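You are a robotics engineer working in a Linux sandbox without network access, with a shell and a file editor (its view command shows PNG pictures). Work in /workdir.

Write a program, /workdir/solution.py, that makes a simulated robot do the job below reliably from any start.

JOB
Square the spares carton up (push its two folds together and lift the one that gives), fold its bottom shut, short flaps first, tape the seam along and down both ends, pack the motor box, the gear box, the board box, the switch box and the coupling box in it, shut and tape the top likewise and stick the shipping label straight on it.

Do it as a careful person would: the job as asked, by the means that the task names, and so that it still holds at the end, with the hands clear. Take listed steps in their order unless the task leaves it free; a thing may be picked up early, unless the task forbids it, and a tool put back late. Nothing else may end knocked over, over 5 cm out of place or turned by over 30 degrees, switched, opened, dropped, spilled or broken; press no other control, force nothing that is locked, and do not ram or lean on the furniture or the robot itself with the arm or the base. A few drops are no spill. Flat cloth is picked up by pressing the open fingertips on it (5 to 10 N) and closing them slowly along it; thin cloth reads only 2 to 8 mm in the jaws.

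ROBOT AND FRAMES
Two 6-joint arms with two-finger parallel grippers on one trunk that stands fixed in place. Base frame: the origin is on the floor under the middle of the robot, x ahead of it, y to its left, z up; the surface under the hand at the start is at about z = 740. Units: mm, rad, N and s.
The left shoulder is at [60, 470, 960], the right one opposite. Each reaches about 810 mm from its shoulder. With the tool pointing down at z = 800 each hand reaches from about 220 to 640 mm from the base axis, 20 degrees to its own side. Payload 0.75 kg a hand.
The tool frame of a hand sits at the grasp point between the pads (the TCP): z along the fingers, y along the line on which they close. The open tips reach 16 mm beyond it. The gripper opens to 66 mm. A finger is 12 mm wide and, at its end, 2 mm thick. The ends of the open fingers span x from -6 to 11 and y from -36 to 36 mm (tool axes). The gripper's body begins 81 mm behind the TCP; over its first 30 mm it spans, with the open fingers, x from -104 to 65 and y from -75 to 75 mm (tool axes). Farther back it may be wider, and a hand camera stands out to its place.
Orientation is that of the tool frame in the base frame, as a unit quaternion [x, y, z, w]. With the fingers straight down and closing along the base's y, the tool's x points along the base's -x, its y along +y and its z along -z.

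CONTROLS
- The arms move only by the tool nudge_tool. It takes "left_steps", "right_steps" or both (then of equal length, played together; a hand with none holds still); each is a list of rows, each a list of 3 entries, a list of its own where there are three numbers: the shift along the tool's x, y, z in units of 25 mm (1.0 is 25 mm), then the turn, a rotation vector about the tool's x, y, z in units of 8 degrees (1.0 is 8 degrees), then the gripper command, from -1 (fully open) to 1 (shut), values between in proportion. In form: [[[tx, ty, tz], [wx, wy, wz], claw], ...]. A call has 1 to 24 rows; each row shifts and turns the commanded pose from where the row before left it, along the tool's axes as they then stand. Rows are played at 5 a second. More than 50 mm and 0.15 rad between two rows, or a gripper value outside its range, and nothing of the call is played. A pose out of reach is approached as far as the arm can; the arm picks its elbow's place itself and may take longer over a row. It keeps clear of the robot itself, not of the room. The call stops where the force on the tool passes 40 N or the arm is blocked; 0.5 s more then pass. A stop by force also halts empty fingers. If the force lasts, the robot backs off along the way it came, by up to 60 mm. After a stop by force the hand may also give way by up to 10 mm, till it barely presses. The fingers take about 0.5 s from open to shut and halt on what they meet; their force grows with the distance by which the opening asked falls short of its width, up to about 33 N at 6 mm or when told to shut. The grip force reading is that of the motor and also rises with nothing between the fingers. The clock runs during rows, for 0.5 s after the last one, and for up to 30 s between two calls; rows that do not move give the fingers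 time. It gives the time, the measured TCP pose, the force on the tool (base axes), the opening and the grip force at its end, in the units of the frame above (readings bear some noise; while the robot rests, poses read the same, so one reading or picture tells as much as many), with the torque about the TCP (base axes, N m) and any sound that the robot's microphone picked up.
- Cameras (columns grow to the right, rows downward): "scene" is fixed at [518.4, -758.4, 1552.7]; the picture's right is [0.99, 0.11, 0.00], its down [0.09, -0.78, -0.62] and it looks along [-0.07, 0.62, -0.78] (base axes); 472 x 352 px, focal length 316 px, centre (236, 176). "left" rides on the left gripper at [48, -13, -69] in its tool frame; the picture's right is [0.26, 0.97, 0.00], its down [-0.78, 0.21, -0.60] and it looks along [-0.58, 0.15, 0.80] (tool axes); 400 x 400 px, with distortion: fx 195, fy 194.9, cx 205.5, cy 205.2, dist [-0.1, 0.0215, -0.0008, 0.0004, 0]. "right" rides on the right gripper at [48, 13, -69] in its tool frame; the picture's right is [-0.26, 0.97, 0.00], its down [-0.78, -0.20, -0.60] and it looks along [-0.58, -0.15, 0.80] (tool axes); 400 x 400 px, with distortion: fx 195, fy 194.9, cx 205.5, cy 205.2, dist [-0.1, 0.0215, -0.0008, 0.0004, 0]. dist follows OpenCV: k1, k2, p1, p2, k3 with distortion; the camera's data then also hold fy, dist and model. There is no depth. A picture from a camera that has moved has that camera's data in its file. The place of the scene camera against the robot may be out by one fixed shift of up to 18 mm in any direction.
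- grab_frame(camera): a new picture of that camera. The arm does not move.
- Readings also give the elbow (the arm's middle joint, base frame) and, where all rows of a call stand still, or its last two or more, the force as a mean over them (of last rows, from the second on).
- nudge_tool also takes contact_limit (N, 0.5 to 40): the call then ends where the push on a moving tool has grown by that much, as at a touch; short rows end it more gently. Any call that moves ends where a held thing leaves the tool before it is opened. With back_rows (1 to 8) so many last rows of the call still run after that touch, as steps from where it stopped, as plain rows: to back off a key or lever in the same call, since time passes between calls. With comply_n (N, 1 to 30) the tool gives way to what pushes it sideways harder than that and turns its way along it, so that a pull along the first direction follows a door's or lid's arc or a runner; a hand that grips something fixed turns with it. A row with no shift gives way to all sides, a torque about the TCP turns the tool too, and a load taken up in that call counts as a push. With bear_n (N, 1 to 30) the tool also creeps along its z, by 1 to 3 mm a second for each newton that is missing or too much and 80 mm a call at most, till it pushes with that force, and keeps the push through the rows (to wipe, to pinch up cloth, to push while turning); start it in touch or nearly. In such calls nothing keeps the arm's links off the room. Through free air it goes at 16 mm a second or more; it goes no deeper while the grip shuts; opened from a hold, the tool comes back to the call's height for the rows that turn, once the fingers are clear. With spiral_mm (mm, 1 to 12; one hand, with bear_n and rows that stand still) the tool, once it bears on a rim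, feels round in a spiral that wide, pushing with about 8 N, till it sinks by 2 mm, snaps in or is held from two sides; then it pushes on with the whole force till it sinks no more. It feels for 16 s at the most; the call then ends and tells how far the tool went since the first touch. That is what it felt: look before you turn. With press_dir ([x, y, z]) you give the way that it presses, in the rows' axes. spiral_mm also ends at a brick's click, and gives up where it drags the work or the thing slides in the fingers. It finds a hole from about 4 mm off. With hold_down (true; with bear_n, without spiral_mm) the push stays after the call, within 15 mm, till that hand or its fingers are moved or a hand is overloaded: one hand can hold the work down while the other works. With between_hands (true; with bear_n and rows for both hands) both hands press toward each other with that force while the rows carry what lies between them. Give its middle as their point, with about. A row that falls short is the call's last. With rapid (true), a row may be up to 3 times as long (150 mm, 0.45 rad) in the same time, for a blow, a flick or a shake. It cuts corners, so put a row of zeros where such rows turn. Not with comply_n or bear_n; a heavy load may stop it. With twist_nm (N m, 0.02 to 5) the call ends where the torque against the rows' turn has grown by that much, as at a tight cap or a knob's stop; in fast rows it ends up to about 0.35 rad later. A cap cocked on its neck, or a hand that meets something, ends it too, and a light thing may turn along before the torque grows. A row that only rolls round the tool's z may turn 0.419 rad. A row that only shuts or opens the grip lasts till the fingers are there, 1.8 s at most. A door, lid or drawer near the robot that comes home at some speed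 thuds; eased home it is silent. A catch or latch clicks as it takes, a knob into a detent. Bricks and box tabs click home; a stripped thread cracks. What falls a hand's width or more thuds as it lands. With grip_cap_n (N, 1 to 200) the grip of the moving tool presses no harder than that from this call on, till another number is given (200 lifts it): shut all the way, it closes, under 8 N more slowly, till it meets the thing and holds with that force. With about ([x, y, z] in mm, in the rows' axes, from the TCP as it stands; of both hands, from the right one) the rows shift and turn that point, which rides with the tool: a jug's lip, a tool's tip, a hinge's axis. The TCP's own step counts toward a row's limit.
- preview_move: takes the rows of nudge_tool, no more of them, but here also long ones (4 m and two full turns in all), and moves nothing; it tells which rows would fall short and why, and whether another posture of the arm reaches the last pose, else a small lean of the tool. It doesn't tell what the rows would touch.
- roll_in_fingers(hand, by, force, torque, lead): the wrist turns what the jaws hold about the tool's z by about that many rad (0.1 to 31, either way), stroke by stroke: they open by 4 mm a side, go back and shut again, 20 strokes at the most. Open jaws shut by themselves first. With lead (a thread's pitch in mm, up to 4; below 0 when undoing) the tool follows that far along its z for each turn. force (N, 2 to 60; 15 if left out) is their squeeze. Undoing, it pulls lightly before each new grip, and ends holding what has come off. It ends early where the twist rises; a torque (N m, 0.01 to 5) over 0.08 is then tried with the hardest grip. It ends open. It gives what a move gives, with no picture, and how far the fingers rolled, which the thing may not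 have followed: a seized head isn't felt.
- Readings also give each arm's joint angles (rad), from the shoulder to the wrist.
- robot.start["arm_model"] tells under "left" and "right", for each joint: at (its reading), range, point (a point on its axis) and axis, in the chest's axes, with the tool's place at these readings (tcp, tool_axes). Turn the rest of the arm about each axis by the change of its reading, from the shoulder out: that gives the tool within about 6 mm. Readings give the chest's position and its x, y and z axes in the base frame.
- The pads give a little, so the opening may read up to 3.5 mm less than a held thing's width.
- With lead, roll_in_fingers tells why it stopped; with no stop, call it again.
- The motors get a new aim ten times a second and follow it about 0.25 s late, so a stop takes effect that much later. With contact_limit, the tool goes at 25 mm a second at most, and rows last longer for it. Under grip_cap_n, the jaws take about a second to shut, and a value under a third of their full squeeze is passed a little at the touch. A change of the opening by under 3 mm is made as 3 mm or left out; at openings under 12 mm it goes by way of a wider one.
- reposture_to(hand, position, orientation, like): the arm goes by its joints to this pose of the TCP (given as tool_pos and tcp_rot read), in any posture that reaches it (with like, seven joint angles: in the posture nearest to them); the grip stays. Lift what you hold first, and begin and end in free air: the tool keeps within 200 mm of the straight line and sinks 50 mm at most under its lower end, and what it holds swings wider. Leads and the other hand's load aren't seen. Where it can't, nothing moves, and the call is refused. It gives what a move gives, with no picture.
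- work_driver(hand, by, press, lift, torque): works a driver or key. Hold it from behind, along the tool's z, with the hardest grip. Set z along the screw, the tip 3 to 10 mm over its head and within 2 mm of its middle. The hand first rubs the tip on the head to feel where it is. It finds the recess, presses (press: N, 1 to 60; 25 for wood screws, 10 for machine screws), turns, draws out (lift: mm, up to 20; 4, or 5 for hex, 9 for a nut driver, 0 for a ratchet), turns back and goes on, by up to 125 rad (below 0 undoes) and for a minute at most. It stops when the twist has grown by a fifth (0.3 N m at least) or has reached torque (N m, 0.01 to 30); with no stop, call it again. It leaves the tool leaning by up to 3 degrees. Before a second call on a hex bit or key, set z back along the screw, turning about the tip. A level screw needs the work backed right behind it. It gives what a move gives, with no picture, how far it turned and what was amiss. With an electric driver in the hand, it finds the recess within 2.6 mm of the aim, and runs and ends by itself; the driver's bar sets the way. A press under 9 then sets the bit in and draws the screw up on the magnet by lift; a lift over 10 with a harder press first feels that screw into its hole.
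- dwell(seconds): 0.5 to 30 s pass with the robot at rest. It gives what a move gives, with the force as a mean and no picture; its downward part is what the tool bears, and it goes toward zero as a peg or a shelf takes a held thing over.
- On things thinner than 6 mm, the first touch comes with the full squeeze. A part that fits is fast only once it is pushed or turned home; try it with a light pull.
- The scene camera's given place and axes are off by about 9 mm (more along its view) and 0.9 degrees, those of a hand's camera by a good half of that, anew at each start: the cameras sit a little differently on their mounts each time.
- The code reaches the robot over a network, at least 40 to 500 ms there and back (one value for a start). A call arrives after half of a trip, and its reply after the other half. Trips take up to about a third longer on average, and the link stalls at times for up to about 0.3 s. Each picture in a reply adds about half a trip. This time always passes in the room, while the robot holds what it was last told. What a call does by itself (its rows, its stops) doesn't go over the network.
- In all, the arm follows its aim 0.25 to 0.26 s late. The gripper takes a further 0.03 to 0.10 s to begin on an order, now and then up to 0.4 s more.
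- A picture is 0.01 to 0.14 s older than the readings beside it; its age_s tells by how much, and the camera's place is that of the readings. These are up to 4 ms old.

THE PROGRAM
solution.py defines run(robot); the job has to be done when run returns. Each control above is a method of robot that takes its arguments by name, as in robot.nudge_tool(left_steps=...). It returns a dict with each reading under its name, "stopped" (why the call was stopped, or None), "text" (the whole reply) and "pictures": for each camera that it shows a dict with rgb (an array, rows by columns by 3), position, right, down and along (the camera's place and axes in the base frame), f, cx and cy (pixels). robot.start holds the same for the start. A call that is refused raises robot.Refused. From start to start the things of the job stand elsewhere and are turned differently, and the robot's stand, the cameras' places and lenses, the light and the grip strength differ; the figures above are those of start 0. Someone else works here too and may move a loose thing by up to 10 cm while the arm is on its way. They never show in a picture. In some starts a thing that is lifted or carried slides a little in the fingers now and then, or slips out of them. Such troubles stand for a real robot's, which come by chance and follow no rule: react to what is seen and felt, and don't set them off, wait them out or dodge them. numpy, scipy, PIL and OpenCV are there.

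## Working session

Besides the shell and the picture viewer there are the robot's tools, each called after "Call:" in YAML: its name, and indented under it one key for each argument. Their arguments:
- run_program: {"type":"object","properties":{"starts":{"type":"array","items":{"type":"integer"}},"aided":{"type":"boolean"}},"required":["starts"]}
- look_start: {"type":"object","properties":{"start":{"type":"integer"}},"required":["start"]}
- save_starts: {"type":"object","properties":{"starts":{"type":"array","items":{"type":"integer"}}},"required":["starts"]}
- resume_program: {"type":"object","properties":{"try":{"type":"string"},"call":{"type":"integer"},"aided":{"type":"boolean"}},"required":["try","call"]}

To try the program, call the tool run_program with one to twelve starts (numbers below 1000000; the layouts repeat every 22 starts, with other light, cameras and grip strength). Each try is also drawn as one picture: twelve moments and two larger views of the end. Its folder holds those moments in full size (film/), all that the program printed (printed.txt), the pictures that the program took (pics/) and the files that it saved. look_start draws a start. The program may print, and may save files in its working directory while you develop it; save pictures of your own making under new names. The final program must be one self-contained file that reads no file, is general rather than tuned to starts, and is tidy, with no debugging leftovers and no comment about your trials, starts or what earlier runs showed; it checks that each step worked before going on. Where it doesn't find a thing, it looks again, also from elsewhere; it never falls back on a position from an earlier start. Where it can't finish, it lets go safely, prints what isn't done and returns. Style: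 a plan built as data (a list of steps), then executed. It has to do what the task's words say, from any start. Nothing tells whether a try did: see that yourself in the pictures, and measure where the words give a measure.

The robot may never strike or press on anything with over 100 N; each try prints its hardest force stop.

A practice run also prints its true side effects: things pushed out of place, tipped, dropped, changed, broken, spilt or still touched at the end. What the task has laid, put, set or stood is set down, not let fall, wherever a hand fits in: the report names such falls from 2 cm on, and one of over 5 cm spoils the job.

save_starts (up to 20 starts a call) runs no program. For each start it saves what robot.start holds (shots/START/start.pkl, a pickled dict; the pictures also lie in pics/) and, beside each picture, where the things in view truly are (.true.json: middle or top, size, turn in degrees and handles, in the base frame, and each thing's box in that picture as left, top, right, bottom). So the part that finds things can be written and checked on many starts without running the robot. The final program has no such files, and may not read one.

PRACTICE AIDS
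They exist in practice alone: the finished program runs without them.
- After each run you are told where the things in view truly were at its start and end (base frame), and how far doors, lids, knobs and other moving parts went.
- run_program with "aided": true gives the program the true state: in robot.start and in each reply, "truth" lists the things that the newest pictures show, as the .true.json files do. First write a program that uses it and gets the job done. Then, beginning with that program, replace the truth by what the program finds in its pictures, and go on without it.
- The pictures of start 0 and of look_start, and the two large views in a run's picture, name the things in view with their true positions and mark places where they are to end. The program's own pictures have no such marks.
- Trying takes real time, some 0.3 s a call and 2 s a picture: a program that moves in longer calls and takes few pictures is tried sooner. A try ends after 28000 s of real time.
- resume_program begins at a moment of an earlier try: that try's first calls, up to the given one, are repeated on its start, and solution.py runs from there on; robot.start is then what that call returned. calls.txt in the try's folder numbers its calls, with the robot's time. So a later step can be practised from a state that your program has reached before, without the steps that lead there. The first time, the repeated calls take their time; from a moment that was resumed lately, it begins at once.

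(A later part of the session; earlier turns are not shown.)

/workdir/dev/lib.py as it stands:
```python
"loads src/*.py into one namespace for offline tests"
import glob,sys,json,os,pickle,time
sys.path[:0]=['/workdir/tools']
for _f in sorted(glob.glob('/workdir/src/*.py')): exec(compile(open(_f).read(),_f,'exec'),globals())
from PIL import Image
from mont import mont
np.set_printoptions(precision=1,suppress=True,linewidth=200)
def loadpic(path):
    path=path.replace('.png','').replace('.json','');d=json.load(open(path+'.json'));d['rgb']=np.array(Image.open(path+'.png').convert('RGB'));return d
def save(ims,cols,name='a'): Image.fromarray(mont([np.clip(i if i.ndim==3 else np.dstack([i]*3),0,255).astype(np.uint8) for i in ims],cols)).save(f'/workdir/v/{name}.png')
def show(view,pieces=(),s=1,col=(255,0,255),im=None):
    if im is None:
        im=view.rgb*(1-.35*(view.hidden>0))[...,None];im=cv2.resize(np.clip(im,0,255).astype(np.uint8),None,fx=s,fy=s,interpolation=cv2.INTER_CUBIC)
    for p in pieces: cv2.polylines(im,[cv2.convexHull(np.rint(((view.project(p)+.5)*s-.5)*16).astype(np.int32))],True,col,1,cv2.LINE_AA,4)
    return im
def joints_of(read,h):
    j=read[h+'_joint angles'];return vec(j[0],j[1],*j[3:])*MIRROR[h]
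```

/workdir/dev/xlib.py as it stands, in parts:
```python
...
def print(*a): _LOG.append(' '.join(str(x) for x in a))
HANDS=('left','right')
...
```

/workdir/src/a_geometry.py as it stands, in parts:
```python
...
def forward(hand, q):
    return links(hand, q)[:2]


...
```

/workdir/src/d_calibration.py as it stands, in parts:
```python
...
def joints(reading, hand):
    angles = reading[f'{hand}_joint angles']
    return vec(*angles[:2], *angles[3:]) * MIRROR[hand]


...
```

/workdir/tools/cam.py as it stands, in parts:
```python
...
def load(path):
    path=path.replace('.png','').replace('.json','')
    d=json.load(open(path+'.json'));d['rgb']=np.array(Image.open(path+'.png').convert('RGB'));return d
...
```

```bash
cd /workdir; ls runs; ls runs/063_start0 | head -30; cat tools/truth.py; python3 -c "
import json
d=json.load(open('shots/0/pics/'+sorted(__import__('os').listdir('shots/0/pics'))[-1])) if 0 else None
import glob
print(glob.glob('shots/0/*')+glob.glob('shots/0/pics/*'))
"; nproc
```

```text
003_start2
004_start0
005_start0
006_start0
007_start0
010_start1
011_start1
011_start23
012_start1
013_start1
014_start1
015_start1
016_start1
017_start1
018_start1
019_start1
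020_start1
021_start1
022_start1
023_start1
024_start1
025_start1
026_start1
027_start1
028_start1
029_start1
030_start1
031_start1
032_start1
033_start1
034_start1
035_start1
036_start1
037_start1
038_start1
039_start1
040_start1
041_start1
042_start1
043_start1
044_start1
045_start1
046_start1
047_start1
048_start1
049_start1
050_start1
051_start1
052_start1
053_start1
054_start1
055_start1
056_start1
057_start1
058_start1
059_start1
060_start1
061_start1
062_start1
063_start0
063_start10
063_start12
063_start15
063_start16
063_start2
063_start21
063_start5
calls.txt
cl00.json
cl00.png
cl01.json
cl01.png
cl02.json
cl02.png
cl03.json
cl03.png
cl04.json
cl04.png
cl05.json
cl05.png
cl06.json
cl06.png
cl07.json
cl07.png
cl08.json
cl08.png
cl09.json
cl09.png
cl10.json
cl10.png
cl11.json
cl11.png
cl12.json
cl12.png
cr00.json
cr00.png
cr01.json
import json,os,numpy as np
def layout(L):
    T={}
    for i in range(L%22,200,22):
        if not os.path.exists(f'/workdir/shots/{i}'):continue
        for c in ['scene','right','left']:
            for t in json.load(open(f'/workdir/shots/{i}/pics/000_{c}.true.json'))['things']: T[t['name']]=t
    if 'spares carton' not in T:
        t=T['spares carton inside'];a=np.radians(t['yaw']);c=np.array(t['top'][:2])+44*np.array([-np.sin(a),np.cos(a)])
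        T['spares carton']=dict(centre=[round(c[0]),round(c[1]),742],yaw=t['yaw'],size=[240,101,4])
    return T
['shots/0/start.pkl', 'shots/0/pics', 'shots/0/pics/000_scene.png', 'shots/0/pics/000_left.json', 'shots/0/pics/000_left.png', 'shots/0/pics/000_scene.json', 'shots/0/pics/000_scene.true.json', 'shots/0/pics/000_right.true.json', 'shots/0/pics/000_right.png', 'shots/0/pics/000_left.true.json', 'shots/0/pics/000_right.json']
2
```

```bash
cd /workdir; cat dev/e14.py; echo ------; cat dev/cl.py; echo -----; cat dev/e23.py; echo ----; sed -n '/^def main/,$p' dev/e24.py
```

```text
def stand(x,c,P):
    h='left'
    x.rel(h,[0,20,30],v=10);x.rel(h,[0,10,60]);x.pic('scene','a');x.carton('free')
    t=x.seen['spares carton back bottom flap']
    o=V(*t['pivot']);u=unit(V(*t['axis']));v=V(1,0,0);v=unit(v-u*(u@v));w=np.cross(u,v)
    K=np.column_stack([u,v,w]);a=np.radians(45)
    Mk=framex([np.sin(a),np.cos(a),0],[-1,0,0]);pk=V(-72,-68,0)
    def pose(o,K): return o+K@pk,K@Mk
    p,M=pose(o,K)
    P=np.radians(P);d=V(np.cos(P),np.sin(P),0);l=V(np.sin(P),-np.cos(P),0)
    K1=np.column_stack([-d,-Z,l]);o1=c+l*83+Z*188
    corners=np.array([[i*120,51+j*137,-85+k*87] for i in(-1,1) for j in(-1,1) for k in(-1,1)])
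    st=[(p-M[:,2]*70,M),(p,M)];r=rv(K1@K.T);m0=o+K@V(0,51,-85);m1=o1+K1@V(0,51,-85)
    for f in np.linspace(0,1,9):
        Kf=Rot.from_rotvec(r*f).as_matrix()@K;of=m0+(m1-m0)*f-Kf@V(0,51,-85);of[2]=740+35-(corners@Kf.T)[:,2].min();st.append(pose(of,Kf))
    st.append(pose(o1,K1))
    x.go(h,V(330,60,930),g=-1)
    x.enter(h,st,g=-1);x.go(h,p,M,v=15);x.grip(h,1);x.mark('pinched')
    x.rel('right',[0,-40,60]);x.go('right',V(300,-420,1000))
    x.path(left=st[2:7],v=20,w=.08);x.pic('scene');x.carton('air')
    x.path(left=st[7:],v=20,w=.08);x.pic('scene','st');x.carton('stood');x.mark('stood')
def main(x):
    c=V(500,-125,742);u=V(0,-1,0);v=V(1,0,0)
    MR=x.cmd['right'][1];lo=lambda p,M:tip(p,M,2)
    def arc(a,lead=0): t=np.radians(a);return lo(c+u*(120+170*np.cos(t)-lead+6)+Z*(170*np.sin(t)-6)-v*10,MR)
    for a in(105,115,125):
        x.go('right',arc(a,3),MR,v=10);x.pic('scene',f's{a}');x.carton(a)
    x.path(right=[(arc(a),MR) for a in(115,105,92)],v=10);x.pic('scene','s92');x.carton(92)
    stand(x,V(470,-120,740),140)
    x.grip('left',-.3);x.pic('scene','rel');x.carton('rel')
------
class Box:
    def __init__(s,x,top=188):
        T=x.seen;a,b=(V(*T['spares carton '+n+' bottom flap']['pivot']) for n in('left','right'))
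        s.c=(a+b)/2;s.c[2]=740;s.d=unit((a-b)*V(1,1,0));s.l=np.cross(s.d,Z);s.top=top;s.P=np.degrees(np.arctan2(s.d[1],s.d[0]))
        print('  box',s.c,round(s.P,1))
    def at(s,a,b,z): return s.c+s.d*a+s.l*b+Z*z
    def hand(s,a,b,z,zd,zl,xdir,g,fin=0):
        ax=-unit(Z+s.d*np.tan(np.radians(zd))+s.l*np.tan(np.radians(zl)));M=framex(ax,xdir)
        y=fin*np.sign(M[:,1]@s.d)*(16.5*(1-g)+2)
        return tip(s.at(a,b,z),M,0,y),M,g
    def side(s,a,b,z,az,el,g,sg=1,fin=0):
        M=framex(toward(s.P+az+180,el),Z*sg);y=fin*np.sign(M[:,1]@s.l)*(16.5*(1-g)+2)
        return tip(s.at(a,b,z),M,0,y),M,g
    def arc(s,a,r): a=np.radians(a);return 120-r*np.sin(a)+5*np.cos(a),s.top-4+r*np.cos(a)+5*np.sin(a)
    def larc(s,a,r): a=np.radians(a);return 85-r*np.sin(a)+5*np.cos(a),s.top+r*np.cos(a)+5*np.sin(a)
    def pinch(s,n,a,b,lean,sx,g,r=70,dz=0):
        "pinch flap n at fold angle a; b along crease (l for short, d for long flaps); lean toward +b; tool x toward sx*b"
        o,e,z,t={'N':(s.d,122,s.top-4,s.l),'F':(-s.d,122,s.top-4,s.l),'L':(s.l,87,s.top,s.d),'R':(-s.l,87,s.top,s.d)}[n]
        a,k=np.radians([a,lean]);up=Z*np.cos(a)-o*np.sin(a)
        return s.c+o*e+Z*(z+dz)+t*b+up*r,framex(-(up*np.cos(k)+t*np.sin(k)),t*sx),g
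def lbox(x):
    B=Box(x);t=x.seen['spares carton back bottom flap'];B.d=-unit(V(*t['axis'])*V(1,1,0));B.d*=np.sign(B.d[1]);B.l=np.cross(B.d,Z)
    B.c=V(*t['pivot'])-B.l*85;B.c[2]=740;print('  box',B.c,B.d*100);return B
def mkbox(c,P,top=188):
    s=Box.__new__(Box);s.c=V(*c,740);s.P=P;P=np.radians(P);s.d=V(np.cos(P),np.sin(P),0);s.l=np.cross(s.d,Z);s.top=top;return s
def _upper(s,n,a,t,b,lean,sx,gap,r=56,dz=0):
    "tool turned by t like a pinch; the outer fingertip lies on the flap (angle a) at radius r"
    M=s.pinch(n,t,b,lean,sx,1)[1];p,Ma,_=s.pinch(n,a,b,0,sx,1,r,dz);o={'N':s.d,'F':-s.d,'L':s.l,'R':-s.l}[n]
    out=lambda a:o*np.cos(np.radians(a))+Z*np.sin(np.radians(a))
    return p+out(a)*2-M@V(0,np.sign(M[:,1]@out(t))*gap/2,16),M,1-gap/33
def _straddle(s,n,b,z,gap,ll,xs,ui=None):
    o={'N':s.d,'F':-s.d}[n];M=framex(-unit(Z+s.l*np.tan(np.radians(ll))),s.l*xs)
    return tip(s.c+o*(126-gap/2 if ui is None else ui+gap/2)+s.l*b+Z*(s.top-4+z),M),M,1-gap/33
Box.upper=_upper;Box.straddle=_straddle
def _edge(s,a,b,z,az,el,xs=-1):
    M=framex(toward(s.P+az+180,el),np.cross(toward(s.P+az,0),Z)*xs);return tip(s.at(a,b,z),M),M,1
Box.edge=_edge
-----
class Box:
    def __init__(s,x,top=188):
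        T=x.seen;a,b=(V(*T['spares carton '+n+' bottom flap']['pivot']) for n in('left','right'))
        s.c=(a+b)/2;s.c[2]=740;s.d=unit((a-b)*V(1,1,0));s.l=np.cross(s.d,Z);s.top=top;s.P=np.degrees(np.arctan2(s.d[1],s.d[0]))
        print('  box',s.c,round(s.P,1))
    def at(s,a,b,z): return s.c+s.d*a+s.l*b+Z*z
    def hand(s,a,b,z,zd,zl,xdir,g,fin=0):
        ax=-unit(Z+s.d*np.tan(np.radians(zd))+s.l*np.tan(np.radians(zl)));M=framex(ax,xdir)
        y=fin*np.sign(M[:,1]@s.d)*(16.5*(1-g)+2)
        return tip(s.at(a,b,z),M,0,y),M,g
    def side(s,a,b,z,az,el,g,sg=1,fin=0):
        M=framex(toward(s.P+az+180,el),Z*sg);y=fin*np.sign(M[:,1]@s.l)*(16.5*(1-g)+2)
        return tip(s.at(a,b,z),M,0,y),M,g
    def arc(s,a,r): a=np.radians(a);return 120-r*np.sin(a)+5*np.cos(a),s.top-4+r*np.cos(a)+5*np.sin(a)
    def larc(s,a,r): a=np.radians(a);return 85-r*np.sin(a)+5*np.cos(a),s.top+r*np.cos(a)+5*np.sin(a)
    def pinch(s,n,a,b,lean,sx,g,r=70,dz=0):
        "pinch flap n at fold angle a; b along crease (l for short, d for long flaps); lean toward +b; tool x toward sx*b"
        o,e,z,t={'N':(s.d,122,s.top-4,s.l),'F':(-s.d,122,s.top-4,s.l),'L':(s.l,87,s.top,s.d),'R':(-s.l,87,s.top,s.d)}[n]
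        a,k=np.radians([a,lean]);up=Z*np.cos(a)-o*np.sin(a)
        return s.c+o*e+Z*(z+dz)+t*b+up*r,framex(-(up*np.cos(k)+t*np.sin(k)),t*sx),g
def lbox(x):
    B=Box(x);t=x.seen['spares carton back bottom flap'];B.d=-unit(V(*t['axis'])*V(1,1,0));B.d*=np.sign(B.d[1]);B.l=np.cross(B.d,Z)
    B.c=V(*t['pivot'])-B.l*85;B.c[2]=740;print('  box',B.c,B.d*100);return B
def mkbox(c,P,top=188):
    s=Box.__new__(Box);s.c=V(*c,740);s.P=P;P=np.radians(P);s.d=V(np.cos(P),np.sin(P),0);s.l=np.cross(s.d,Z);s.top=top;return s
def _upper(s,n,a,t,b,lean,sx,gap,r=56,dz=0):
    "tool turned by t like a pinch; the outer fingertip lies on the flap (angle a) at radius r"
    M=s.pinch(n,t,b,lean,sx,1)[1];p,Ma,_=s.pinch(n,a,b,0,sx,1,r,dz);o={'N':s.d,'F':-s.d,'L':s.l,'R':-s.l}[n]
    out=lambda a:o*np.cos(np.radians(a))+Z*np.sin(np.radians(a))
    return p+out(a)*2-M@V(0,np.sign(M[:,1]@out(t))*gap/2,16),M,1-gap/33
def _straddle(s,n,b,z,gap,ll,xs,ui=None):
    o={'N':s.d,'F':-s.d}[n];M=framex(-unit(Z+s.l*np.tan(np.radians(ll))),s.l*xs)
    return tip(s.c+o*(126-gap/2 if ui is None else ui+gap/2)+s.l*b+Z*(s.top-4+z),M),M,1-gap/33
Box.upper=_upper;Box.straddle=_straddle
TILT=np.radians(36)
MG=frame([np.sin(TILT),0,-np.cos(TILT)],[0,1,0]);PG=V(-48,-17,-3)   # tool in gun frame
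ROLLER=V(141.5,-50.5,0)
def gunG(P,psi):
    a,s=np.radians([P,psi]);d=V(np.cos(a),np.sin(a),0);gx=-(d*np.cos(s)+Z*np.sin(s));gy=-d*np.sin(s)+Z*np.cos(s)
    return np.column_stack([gx,gy,np.cross(gx,gy)])
def gun(p,P,psi):
    "tool pose for roller centre at p, pull azimuth P, handle elevation psi"
    G=gunG(P,psi);return V(*p)+G@(PG-ROLLER),G@MG
def gtruth(x,B):
    t=x.fresh.get('red tape gun')
    if not t: print('  no gun in view');return
    c,hd=V(*t['centre']),V(*t['handles'][0]);v=hd-c
    psi=np.degrees(np.arctan2(v[2],v@B.d))+10.4;G=gunG(B.P,psi);r=c+G@ROLLER-V(0,0,0);r=r-B.l*(v@B.l)*1.5-B.c
    print('  gun roller u %.0f b %.0f z %.0f psi %.1f yaw %s tilt %s'%(r@B.d,r@B.l,r[2],psi,t['yaw'],t['tilt']))
    for k,t in x.fresh.items():
        if not any(w in k for w in('spares','box','label','leaflet','gun')): print('  ',t)
def main(x):
    x.pic('scene');B=Box(x);d,l=B.d,B.l;h='right'
    x.go('left',*B.side(70,0,178,-20,38,-1,-1),v=5)
    G=Rz(np.radians(10));c=V(524,-546,769)
    p,M=c+G@PG,G@MG
    x.go(h,x.cmd[h][0]+V(-30,-200,20),None,-1);x.bias[h]*=0
    x.enter(h,[(p+Z*100,M),(p,M)]);x.go(h,p+Z*40);x.go(h,p,v=10);x.grip(h,1)
    x.go(h,p+Z*120,v=10);x.go(h,V(480,-480,1100),v=25);x.pic('scene','s1');x.carton()
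    T=lambda u,z,psi:gun(B.at(u,0,z),B.P,psi)
    x.repost(h,*T(-165,250,62),True);x.learn(h);x.go(h,*T(-165,250,62));x.pic('scene','s2');gtruth(x,B);x.carton();x.mark('up')
    x.go(h,*T(-160,145,68),v=15);x.pic('scene','s3');gtruth(x,B);x.carton();x.mark('far')
----
def main(x):
    x.pic('scene');B=Box(x);d,l=B.d,B.l;h='right'
    T=lambda u,z,psi:gun(B.at(u,0,z),B.P,psi)
    x.qw[h]=ik(h,V(480,-480,1100),Rz(np.radians(10))@MG)[0];q1=ik(h,*T(-165,250,62),True)[0]
    x.jpath(h,[[-.1,-.1,1.7,1.5,.35,0]]);x.repost(h,*fk(h,V(-.1,-.1,1.7,1.6,-.35,0))[:2],True)
    x.jpath(h,[[-.1,-.1,1.5,2.5,-.6,0],q1])
    x.learn(h);x.go(h,*T(-165,250,62));x.pic('scene','s2');gtruth(x,B);x.carton();x.mark('up')
    x.go(h,*T(-160,145,68),v=15);x.pic('scene','s3');gtruth(x,B);x.carton();x.mark('far')
```

```bash
cd /workdir; sed -n '/^def main/,$p' dev/e25.py; echo -----; sed -n '/^def main/,$p' dev/e27.py;  echo -----; sed -n '/^def main/,$p' dev/e28.py; echo ----; sed -n '/^def main/,$p' dev/e31.py; echo; echo ----; cat dev/e40.py | cut -c1-220 | head -70
```

```text
def main(x):
    x.pic('scene');B=Box(x);d,l=B.d,B.l;h='right'
    T=lambda u,z,psi:gun(B.at(u,-10,z),B.P,psi)
    for i,s in enumerate(((-150,150,70),(-138,150,73),(-126,150,74),(-126,175,72),(-126,195,68),(-110,192,62),(-80,190,58),(-40,190,56))):
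        x.go(h,*T(*s),v=6);x.pic('scene',f's{i}');gtruth(x,B);x.carton();x.mark(f's{i}')
-----
def main(x):
    x.pic('scene');B=Box(x);d,l=B.d,B.l;h='right'
    T=lambda u,z,psi:gun(B.at(u,-15,z),B.P,psi)
    x.go('left',*B.side(70,0,168,-20,38,-1,-1),v=5)
    for i,s in enumerate(((-138,135,73),(-126,135,74),(-120,135,74),(-114,135,74),(-108,135,74),(-108,160,73),(-112,182,70),(-105,182,64),(-90,178,60),(-50,178,58))):
        x.go(h,*T(*s),v=6);x.pic('scene',f's{i}');gtruth(x,B);print('   c',x.fresh['spares carton']['centre']);x.mark(f's{i}')
-----
def main(x):
    x.pic('scene');B=Box(x);d,l=B.d,B.l;h='right'
    T=lambda u,z,psi,b=-20:gun(B.at(u,b,z),B.P,psi)
    x.go('left',*B.side(80,0,225,-20,38,-1,-1),v=10);x.pic('scene');x.carton()
    x.go('left',*B.edge(70,62,225,-35,38));x.go('left',*B.edge(70,62,170,-35,38),v=8);x.mark('side')
    for i,s in enumerate(((30,178,50),(100,178,40),(122,176,32),(122,160,30,-15),(118,135,28,-12),(118,108,28,-12),(118,108,38,-12),(118,108,48,-12),(122,108,58,-12),(160,108,50,-12))):
        x.go(h,*T(*s),v=8);x.pic('scene',f's{i}');gtruth(x,B);x.carton();x.mark(f's{i}')
    x.go(h,*T(170,260,40));x.go('left',*view('left',B.at(124,0,150),250,B.d+B.l*.5+Z*.3));x.pic('left','n');x.pic('scene','z')
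----
def main(x):
    x.pic('scene');B=Box(x);d,l=B.d,B.l;h='right'
    T=lambda u,z,psi,b=-20:gun(B.at(u,b,z)+gunG(B.P,psi)@V(13,6,0),B.P,psi)
    for i,s in enumerate(((118,185,28,-18),(124,188,22,-14),(126,182,16,-12),(116,178,14,-10),(110,170,14,-10),(110,150,14,-10),(110,120,14,-10))):
        x.go(h,*T(*s),v=8);x.pic('scene',f'a{i}');gtruth(x,B);x.carton()
    x.mark('down')
    for i,s in enumerate(((112,120,26,-10),(112,120,34,-10),(112,120,42,-10),(112,120,50,-10),(118,120,58,-10),(170,120,55,-10),(170,200,60,-10))):
        x.go(h,*T(*s),v=8);x.pic('scene',f's{i}');gtruth(x,B)
    x.go(h,*T(160,240,55));x.go(h,*T(-40,260,60));x.rel('left',[-20,60,60])
    p,M=view('left',B.at(124,0,170),200,B.d+B.l*.5+Z*.3);x.enter('left',[(p,M)],g=-1);x.pic('left','n');x.pic('scene','z')

----
TAB={0: ([420.0, -255.0], -71.0, [376.0, -40.0], [441.0, 101.0], [501.0, -26.0], [379.0, 195.0], [593.0, -157.0]), 1: ([490.0, -125.0], -90.0, [375.0, 85.0], [424.0, 287.0], [484.0, 161.0], [553.0, 245.0], [508.0, 78.0])
def hand_balls(h,g):
    "spheres (x,y,z,r) in tool axes; g: gripper command"
    half=16.5*(1-g);B=[];c=-13 if h=='left' else 13
    for s in(-1,1):
        for z in(13,4,-6,-18,-32,-46,-62):
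            f=min(1,(16-z)/64);t=1+10*f;w=(6+22*f if z>-55 else 19)
            for xx in np.linspace(-max(0,w-t),max(0,w-t),3): B.append((xx+1,s*(half+6*f+t),z,t+1))
    B+=[(x,y,-91,15) for x in(-7,7) for y in np.linspace(-63,63,7)]
    B+=[(-8,0,z,28) for z in(-122,-150)]+[(0,0,-180,26),(0,0,-200,28)]
    B+=[(-45,0,-115,20),(-62,0,-110,21),(-82,0,-107,27),(30,c,-84,9),(49,c,-75,14)]
    return np.array(B)
def arm_balls(h,p,M,g):
    B=hand_balls(h,g);P=np.c_[p+B[:,:3]@M.T,B[:,3]]
    _,_,e,w=fk(h,ik(h,p,M)[0])
    return np.r_[P,[[*(w+(e-w)*t),r] for t,r in((.12,36),(.25,38),(.38,30),(.5,26),(.62,26),(.75,30),(.88,36),(1,40))],[[*(e+(SH[h]-e)*t),36] for t in(.2,.4,.6,.8)]]
def gap(A,B): return (np.linalg.norm(A[:,None,:3]-B[None,:,:3],axis=2)-A[:,None,3]-B[None,:,3]).min()
def boxgap(A,o,K,half):
    q=np.abs((A[:,:3]-o)@K)-half
    return np.linalg.norm(np.maximum(q,0),axis=1)+np.minimum(q.max(1),0)-A[:,3]
def plates(c,d,l,top,N=0,F=0,L=0,R=0):
    "standing carton; top = height of the long creases"
    out={'body':(c+Z*(top-4)/2,np.column_stack([d,l,Z]),V(124,89,(top-4)/2))}
    for n,a,o,e,w,z in(('N',N,d,122,83,top-4),('F',F,-d,122,83,top-4),('L',L,l,87,120,top),('R',R,-l,87,120,top)):
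        a=np.radians(a);t=Z*np.cos(a)-o*np.sin(a);s=np.cross(Z,o)
        out[n]=(c+o*e+Z*z+t*43,np.column_stack([t,s,np.cross(t,s)]),V(43,w,2))
    return out
def check(tag,Lp,Rp,pl):
    A={h:arm_balls(h,*s) for h,s in(('left',Lp),('right',Rp)) if s}
    t=f'{str(tag):8s}'+(f' hands {gap(*A.values()):4.0f}' if len(A)==2 else '')
    for h,s in(('left',Lp),('right',Rp)):
        if s:
            q,dd=ik(h,*s[:2]);t+=f' | {h[0]} d{dd:4.0f} q3-5 {np.round(q[3:],1).tolist()} low {(A[h][:,2]-A[h][:,3]).min():.0f} '+' '.join(f'{n}{v:.0f}' for n,b in pl.items() for v in[boxgap(A[h],*b).min()] if v<15)
    print(t)
def gun_balls(p,P,psi):
    G=gunG(P,psi);B=[(141.5,-50.5,z,12) for z in(-14,0,14)]+[(38+40*np.cos(a),7.5+40*np.sin(a),z,15) for a in np.arange(0,6.2,.52) for z in(-12,12)]
    B+=[(x,-17,0,16) for x in np.linspace(-140,-30,7)]+[(x,y,z,10) for x,y in((128,-22),(110,-35),(110,-10)) for z in(-18,18)]
    B=np.array(B,float);return np.c_[p+(B[:,:3]-ROLLER)@G.T,B[:,3]]

def clear(h,q):
    p,M,e,w=fk(h,q);B=hand_balls(h,-1);P=p+B[:,:3]@M.T;P=np.r_[P,[w]]
    return min((P[:,2]-np.where(P[:,0]<220,900,850)).min(),660-P[:,0].max(),330-(P[:,1]*(1 if h=='right' else -1)).max())
def pathok(h,a,b): return min(clear(h,a+(b-a)*t) for t in np.linspace(0,1,15))>0
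def jgo(x,h,q,depth=0):
    p,M=fk(h,q)[:2];q0=x.q(h)
    try:
        x.last=x.r.reposture_to(hand=h,position=p.tolist(),orientation=Rot.from_matrix(M).as_quat().tolist(),like=list(map(float,uncanon(h,q))));x.n+=1
        print(h,'t',x.last['time'],'dq',round(np.abs(q-q0).max(),2),'err',np.round(x.q(h)-q,2).tolist(),x.last['stopped'] or '')
    except x.r.Refused as e:
        print('refused',depth,str(e)[:150])
        if depth>1: return
        m=(q0+q)/2
        if abs(m[4])<.2: m[4]=.2*np.sign(m[4])
        jgo(x,h,m,depth+1);jgo(x,h,q,depth+1)
def main(x):
    t0=time.time();print('wall',t0)
    names=['motor box','gear box','board box','switch box','coupling box']
    L=min(TAB,key=lambda L:sum(np.linalg.norm(V(*TAB[L][2+i])-x.seen[n]['centre'][:2]) for i,n in enumerate(names) if n in x.seen));print('layout',L)
    c0,yaw=TAB[L][:2];yaw=np.radians(yaw);u=V(np.cos(yaw),np.sin(yaw),0);c=V(*c0,745)+u*85
    rng=np.random.default_rng(L)
    park={h:ik(h,V(300,s*520,1020),frame([.3,0,-1],[0,1,0]))[0] for h,s in(('left',1),('right',-1))}
    p,M=V(400,170,1010),frame([.45,-.2,-1],[0,1,0]);jgo(x,'left',ik('left',p,M)[0]);x.pic('left','s_boxes')
    jgo(x,'left',park['left'])
    p,M=V(400,c0[1]-420,980),frame([.45,0,-1],[0,1,0]);jgo(x,'right',ik('right',p,M)[0]);x.pic('right','s_gun');print(x.fresh.get('red tape gun'))
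    jgo(x,'right',park['right']);x.pic('scene','s_scene')
    for h in HANDS:
        Q=[];tries=0
        while len(Q)<13 and tries<20000:
            tries+=1;eye=c+V(rng.uniform(-220,150),rng.uniform(0,420) if h=='left' else rng.uniform(-330,200),rng.uniform(170,400))
            if not 270<np.linalg.norm(eye-c)<(520 if h=='left' else 440): continue
```

```bash
cd /workdir; python3 -c "
import json
for t in json.load(open('shots/0/pics/000_scene.true.json'))['things']: print(t)
"; cat runs/063_start0/printed.txt | head -20; ls runs/063_start0 | grep -v '^c[lr]'
```

```text
{'name': 'spares carton', 'centre': [420.0, -255.0, 742.0], 'size': [240.0, 101.0, 4.0], 'yaw': -71.0, 'tilt': 0, 'foot_top_z': [740.0, 743.0]}
{'name': 'motor box', 'centre': [376.0, -40.0, 763.0], 'size': [92.0, 48.0, 46.0], 'yaw': -94.0, 'tilt': 0, 'foot_top_z': [740.0, 786.0], 'box': [207, 127, 227, 158]}
{'name': 'spares carton inside', 'top': [378.0, -269.0, 828.0], 'size': [228.0, 158.0], 'yaw': -71.0}
{'name': 'gear box', 'centre': [441.0, 102.0, 756.0], 'size': [62.0, 50.0, 32.0], 'yaw': 21.0, 'tilt': 0, 'foot_top_z': [740.0, 772.0], 'box': [231, 108, 251, 126]}
{'name': 'board box', 'centre': [501.0, -26.0, 751.0], 'size': [75.0, 50.0, 22.0], 'yaw': -78.0, 'tilt': 0, 'foot_top_z': [740.0, 762.0], 'box': [246, 134, 264, 156]}
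{'name': 'switch box', 'centre': [379.0, 196.0, 753.0], 'size': [56.0, 40.0, 26.0], 'yaw': 48.0, 'tilt': 0, 'foot_top_z': [740.0, 766.0]}
{'name': 'coupling box', 'centre': [593.0, -156.0, 755.0], 'size': [56.0, 38.0, 30.0], 'yaw': 106.0, 'tilt': 0, 'foot_top_z': [740.0, 770.0], 'box': [273, 167, 290, 188]}
{'name': 'shipping label', 'centre': [557.0, 163.0, 815.0], 'size': [76.0, 114.0, 0.0], 'yaw': -75.0, 'tilt': 0, 'foot_top_z': [814.0, 816.0], 'box': [258, 87, 294, 104]}
{'name': 'spares carton left bottom flap', 'centre': [323.0, -251.0, 749.0], 'handles': [[300.0, -289.0, 750.0]], 'moves': 'turns', 'axis': [0.33, -0.94, 0.03], 'pivot': [364.0, -237.0, 749.0], 'now': 0.0, 'shut_open': [90.0, 0.0], 'box': [172, 173, 208, 222]}
{'name': 'spares carton left wall', 'centre': [408.0, -221.0, 749.0], 'moves': 'turns', 'axis': [-0.94, -0.33, 0.0], 'pivot': [436.0, -302.0, 750.0], 'now': 2.0, 'shut_open': [90.0, 0.0], 'box': [199, 167, 241, 216]}
{'name': 'spares carton front bottom flap', 'centre': [331.0, -286.0, 742.0], 'handles': [[285.0, -261.0, 742.0]], 'moves': 'turns', 'axis': [-0.33, 0.94, 0.0], 'pivot': [372.0, -271.0, 742.0], 'now': 0.0, 'shut_open': [90.0, 0.0], 'box': [171, 178, 207, 224]}
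{'name': 'spares carton left top flap', 'centre': [493.0, -192.0, 749.0], 'handles': [[526.0, -180.0, 749.0]], 'moves': 'turns', 'axis': [-0.33, 0.94, -0.03], 'pivot': [452.0, -206.0, 749.0], 'now': 0.0, 'shut_open': [90.0, 0.0], 'box': [229, 163, 269, 210]}
{'name': 'spares carton front top flap', 'centre': [508.0, -223.0, 742.0], 'handles': [[541.0, -212.0, 742.0]], 'moves': 'turns', 'axis': [0.33, -0.94, 0.0], 'pivot': [467.0, -238.0, 742.0], 'now': 0.0, 'shut_open': [90.0, 0.0], 'box': [242, 163, 270, 211]}
{'name': 'spares carton back bottom flap', 'centre': [388.0, -446.0, 752.0], 'handles': [[368.0, -494.0, 752.0]], 'moves': 'turns', 'axis': [0.33, -0.94, 0.0], 'pivot': [428.0, -432.0, 752.0], 'now': 0.0, 'shut_open': [90.0, 0.0], 'box': [177, 218, 224, 310]}
{'name': 'spares carton back wall', 'centre': [476.0, -415.0, 752.0], 'moves': 'turns', 'axis': [-0.94, -0.33, 0.0], 'pivot': [516.0, -528.0, 750.0], 'now': 178.0, 'shut_open': [90.0, 0.0], 'box': [207, 210, 266, 303]}
{'name': 'label feeder', 'centre': [582.0, 169.0, 777.0], 'size': [120.0, 118.0, 75.0], 'yaw': -75.0, 'tilt': 0, 'foot_top_z': [740.0, 815.0], 'box': [263, 84, 303, 123]}
calls.txt
data.json
film
film.png
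log.txt
pics
printed.txt
s_boxes.json
s_boxes.png
s_gun.json
s_gun.png
s_scene.json
s_scene.png
solution.py
```

View /workdir/start0/pics/000_scene.png

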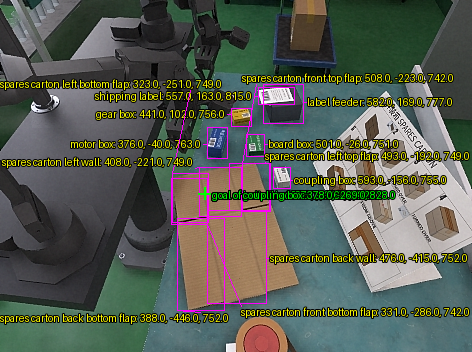

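```bash
cd /workdir; cat /tmp/t2.py | cut -c1-240; echo ----; cat /tmp/t6.py | cut -c1-240; echo ----; cat /tmp/t8.py | cut -c1-240 | head -30; sed -n '70,90p' dev/e40.py | cut -c1-240; cat runs/063_start0/calls.txt | head -8 | cut -c1-200
python3 - <<'E'
exec(open('/workdir/dev/lib.py').read())
for s in range(0,80,9):
    st=pickle.load(open(f'/workdir/shots/{s}/start.pkl','rb'))
    print(s,st['chest position'],st['chest axes'][0],[ (forward(h,joints(st,h))[0]-st[h+'_tool_pos']) for h in HANDS],st['left_tool_pos'],st['right_tool_pos'])
print(st.keys())
E
```

```text
import sys;sys.path.insert(0,'/workdir/dev')
from lib import *
from truth import layout
def getshots(st,idx=range(13)):
    start=pickle.load(open(f'shots/{st}/start.pkl','rb'));cal=Calibration(start);shots=[]
    for n,f in [('scene','s_scene')]+[(h,f'c{h[0]}{i:02d}') for h in HANDS for i in idx]:
        if not os.path.exists(f'runs/063_start{st}/{f}.png'): continue
        p=loadpic(f'runs/063_start{st}/{f}');v=View(p);read={h:joints_of(p['read'],h) for h in HANDS};v.pose=cal.camera(n,read)
        for h in HANDS:
            B=arm_balls(h,read[h],hand_balls(h,66))
            if h!=n: v.hide_balls(B,15)
            else: T=forward(h,read[h]);v.hide_pieces([T[0]+f@T[1].T for f in fingers(66)],18)
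        shots.append((n,read,v))
    return cal,shots
if __name__=='__main__':
  out={}
  for st in(0,2,5,10,12,15,16,21):
    cal,shots=getshots(st);T=layout(st)['spares carton'];true=vec(*T['centre'][:2],T['yaw']+180)
    t=time.time();flat=cal.solve(shots,true+vec(12,-10,2),{h:66 for h in HANDS});out[st]=(cal.z,flat)
    print(st,'%.1fs'%(time.time()-t),flat-true,*[np.degrees(cal.offset[h]) for h in HANDS],*[cal.z[12+6*i:15+6*i]*MOUNT_DOUBT[:3] for i in(0,1)],cal.z[24:27]*SCENE_DOUBT[:3])
    if st==12: save([show(v,flat_carton(flat))[:352,:472] for n,r,v in shots[:1]+shots[1::3]][:9],3)
  pickle.dump(out,open('v/cal13.pkl','wb'))
----
import sys;sys.path[:0]=['/workdir/dev','/tmp']
from t2 import *
def extra(cal,st,n,f):
    p=loadpic(f'runs/063_start{st}/{f}');v=View(p);read={h:joints_of(p['read'],h) for h in HANDS};v.pose=cal.camera(n,read);return n,read,v
def rehide(cal,n,read,v):
    v.hidden=v.border.copy()
    for h in HANDS:
        q=read[h]+cal.offset[h]
        if h!=n: v.hide_balls(arm_balls(h,q,hand_balls(h,66)),6)
        else: T=forward(h,q);v.hide_pieces([T[0]+np.vstack([f,f[4:]-[0,0,14]])@T[1].T for f in fingers(66)],5)
ims=[];ALL={}
for st in(0,2,5,10,12,15,16,21):
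    cal,shots=getshots(st,(0,3,6,9));L=layout(st);T=L['spares carton'];true=vec(*T['centre'][:2],T['yaw']+180)
    t=time.time();f0=find_flat_carton([shots[0][2]])
    flat=cal.solve(shots,f0,{h:66 for h in HANDS});shots+=[extra(cal,st,'left','s_boxes'),extra(cal,st,'right','s_gun')]
    for s in shots: rehide(cal,*s)
    views=[s[2] for s in shots];ALL[st]=(cal,shots,flat)
    G=compose((vec(*true[:2],0),yawed(true[2])),invert((vec(*flat[:2],0),yawed(flat[2]))));tr=lambda p:(G[0]+G[1]@vec(*p[:2],0))[:2]
    bare=top_view(views,'table',0);depth=table_depth(bare);allowed=(depth>10)&~cells_near(Carton.lying(*flat,2).blocks(),0)
    gun=find_gun(views,depth>0);lab=find_label(views,allowed);lf=find_leaflet(views,bare)
    gt=[t for t in json.load(open(f'runs/063_start{st}/s_gun.json'))['truth'] if 'gun' in t['name']][0]
    print(st,'f0',f0-true,'gun',None if gun is None else np.r_[tr(gun)-gt['centre'][:2],gun[2]+true[2]-flat[2]-gt['yaw']],'label',None if lab is None else np.r_[tr(lab)-L['shipping label']['centre'][:2],lab[2]+true[2]-flat[2]-L['shipping la
    B=lf+(gun_blocks(gun_lying(*gun)) if gun is not None else [])+([feeder_block(*lab),label_block(*lab)] if lab is not None else [])
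    allowed&=~cells_near(B,5)&~cells_near(gun_blocks(gun_lying(*gun)),40)
    for n in BOXES:
        b=find_box(n,views,allowed)
        if b is None: print(n[:3],None,end=' ');continue
        B.append(b);print(n[:3],np.r_[tr(b[0])-L[n]['centre'][:2],(bearing(b[1])+true[2]-flat[2]-L[n]['yaw']+90)%180-90].round(0),end=' ')
    print('%.1fs'%(time.time()-t))
    im=np.dstack([top_view(views,'white',0)*255,bare*200,top_view(views,'dark',65)*255]);im[np.abs(depth)<=5]=(255,255,0);im=cv2.resize(im.astype(np.uint8),None,fx=2,fy=2,interpolation=cv2.INTER_NEAREST)
    for c in corners(B+list(Carton.lying(*flat,2).blocks()[:4])): cv2.polylines(im,[cv2.convexHull(((c[:,:2]-GRID[0,0])/CELL*2)[:,::-1].astype(np.int32))],True,(255,0,255),1)
    ims.append(im[::-1,::-1])
save(ims,2);pickle.dump(ALL,open('/tmp/all.pkl','wb'))
----
import sys;sys.path[:0]=['/workdir/dev','/tmp']
from lib import *
from xlib import OFF
v0=View(loadpic('shots/1/pics/000_scene'));st=pickle.load(open('shots/1/start.pkl','rb'))
for h in HANDS: v0.hide_balls(arm_balls(h,joints_of(st,h)+OFF[h],hand_balls(h,66)),12)
pose,m=find_camera(Sight.of(v0,'card'),flat_carton(vec(490,-125,90)),SCENE_DOUBT,(10,5,3,2));print(m.values,m.agreeing,m.total)
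r=np.random.default_rng(0);ims=[]
for f in 'runs/038_start1/a runs/038_start1/rel runs/044_start1/s3 runs/046_start1/u0 runs/046_start1/u4 runs/046_start1/w runs/048_start1/R3 runs/048_start1/L2 runs/048_start1/z runs/060_start1/z runs/056_start1/s1 runs/035_start1/st'.spli
    if not os.path.exists(f+".json"): continue
    p=loadpic(f);v=View(p);v.pose=pose;T={t['name']:t for t in p['truth']}
    for h in HANDS: v.hide_balls(arm_balls(h,joints_of(p['read'],h)+OFF[h],hand_balls(h,p['read'][h+'_finger_gap'])),6)
    g=lambda n,k,d=np.nan:T.get('spares carton '+n,{}).get(k,d)
    op=g('left wall','now',180-g('back wall','now',90));t=time.time()
    if f.endswith('/a'):
        c=T['spares carton'];true=vec(*c['centre'][:2],c['yaw']+180,op);make=lambda v:Carton.lying(*v);sp=vec(20,20,6,8)
    else:
        a,b=vec(*g('left bottom flap','pivot')),vec(*g('right bottom flap','pivot'))
        true=vec(*((a+b)/2)[:2],bearing(a-b),op,*[g(s+' bottom flap','now',0) for s in SIDES]);make=lambda v:Carton.standing(*v[:4],v[4:]);sp=vec(20,20,6,5,*[12]*4)
    if np.isnan(true).any(): print(f,true);continue
    shape=lambda v:corners(make(v).blocks())
    m=locate(shape,true+r.normal(size=len(sp))*sp*.8,sp,[Sight.of(v,'brown')])
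    print(f[5:],true.round(0),'err',m.values-true,m.agreeing,m.total,'sd',np.sqrt(np.diag(np.linalg.inv(m.information+np.diag(sp**-2)))),'%.1fs'%(time.time()-t))
    ims.append(show(v,shape(m.values),1.5)[90:440,140:500])
save(ims,4)
            if not 270<np.linalg.norm(eye-c)<(520 if h=='left' else 440): continue
            M=framex(c-eye,[0,0,1])@Rz(rng.uniform(-3.14,3.14))@Ry(np.radians(25))@Rx(np.radians(9 if h=='left' else -9));f=len(Q)>=8
            q,d=ik(h,eye-M@CAM[h],M,f)
            if d<590 and np.all(q>LO+.3) and np.all(q<HI-.3) and abs(q[4])>.25 and clear(h,q)>0 and all(np.abs(q-r).max()>.5 for r in Q): Q.append(q)
        cur=park[h];k=0
        while Q:
            Q.sort(key=lambda q:np.abs(q-cur).sum());q=Q.pop(0)
            if not pathok(h,cur,q):
                up=(cur+q)/2;up[1]-=.5;up[2]+=.2
                if not(pathok(h,cur,up) and pathok(h,up,q)): print('skip');continue
                jgo(x,h,up)
            jgo(x,h,q);x.pic(h,f'c{h[0]}{k:02d}');k+=1;cur=q
        if h=='left':
            up=(cur+park[h])/2;up[1]-=.5;up[2]+=.2
            if not pathok(h,cur,park[h]): jgo(x,h,up)
            jgo(x,h,park[h])
    print('wall',time.time(),time.time()-t0,'sim',x.last['time'])
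1 2.0 s reposture_to
2 2.3 s grab_frame
3 4.7 s reposture_to
4 7.2 s reposture_to
5 7.5 s grab_frame
6 9.3 s reposture_to
7 9.6 s grab_frame
8 12.2 s reposture_to
0 [0.2, 0.2, 960.0] [1.0, 0.0004, 0.0] [array([ 0.3, -0.3, -0.8]), array([0.4, 0.2, 0.2])] [351.4, 24.1, 985.8] [342.1, -238.9, 976.3]
9 [-0.2, -0.1, 960.0] [1.0, 0.0, 0.0] [array([ 0.4, -0.2, -0.4]), array([ 0.1,  0.4, -0.2])] [325.1, 139.1, 1004.6] [267.0, -111.1, 1073.3]
18 [0.0, 0.1, 960.0] [1.0, 0.0004, 0.0] [array([0.5, 0.4, 0. ]), array([ 0.2, -0.2, -0.3])] [385.5, 624.7, 942.4] [338.8, -244.6, 1052.5]
27 [0.2, -0.0, 959.9] [1.0, 0.0, 0.0] [array([ 0.2, -0.3, -0.4]), array([ 0.3,  0.1, -0.2])] [283.9, 55.2, 1065.5] [346.7, -232.2, 992.2]
36 [-0.1, -0.0, 959.7] [1.0, 0.0, 0.0] [array([ 0.5,  0.2, -0.7]), array([0.5, 0.2, 0.3])] [351.9, 0.0, 951.4] [455.0, -378.4, 991.0]
45 [0.3, 0.0, 960.0] [1.0, 0.0, 0.0] [array([ 0.1, -0.3, -0.5]), array([ 0.3,  0.1, -0.2])] [368.0, 197.9, 1008.6] [385.3, -158.7, 954.0]
54 [-0.2, 0.0, 960.1] [1.0, 0.0, 0.0] [array([-0.2, -0.3, -0.4]), array([ 0.4, -0.1,  0.1])] [351.8, 6.3, 950.7] [394.6, -391.9, 998.5]
63 [-0.1, 0.1, 960.1] [1.0, 0.0004, 0.0] [array([ 0.4, -0.2,  0.2]), array([-0. , -0.1, -0.5])] [348.1, 55.5, 989.9] [434.7, -336.9, 999.5]
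72 [-0.0, -0.0, 960.0] [1.0, 0.0, 0.0] [array([-0.5, -0.6, -0.3]), array([ 0.4,  0.4, -0.1])] [351.4, -7.0, 950.5] [419.6, -311.8, 1053.6]
dict_keys(['stopped', 'text', 'time', 'left_tool_pos', 'left_tcp_rot', 'left_contact_force', 'left_torque', 'left_finger_gap', 'left_grasp_force', 'left_joint angles', 'left_elbow', 'right_tool_pos', 'right_tcp_rot', 'right_contact_force', 'right_torque', 'right_finger_gap', 'right_grasp_force', 'right_joint angles', 'right_elbow', 'chest position', 'chest axes', 'pictures', 'arm_model'])
```

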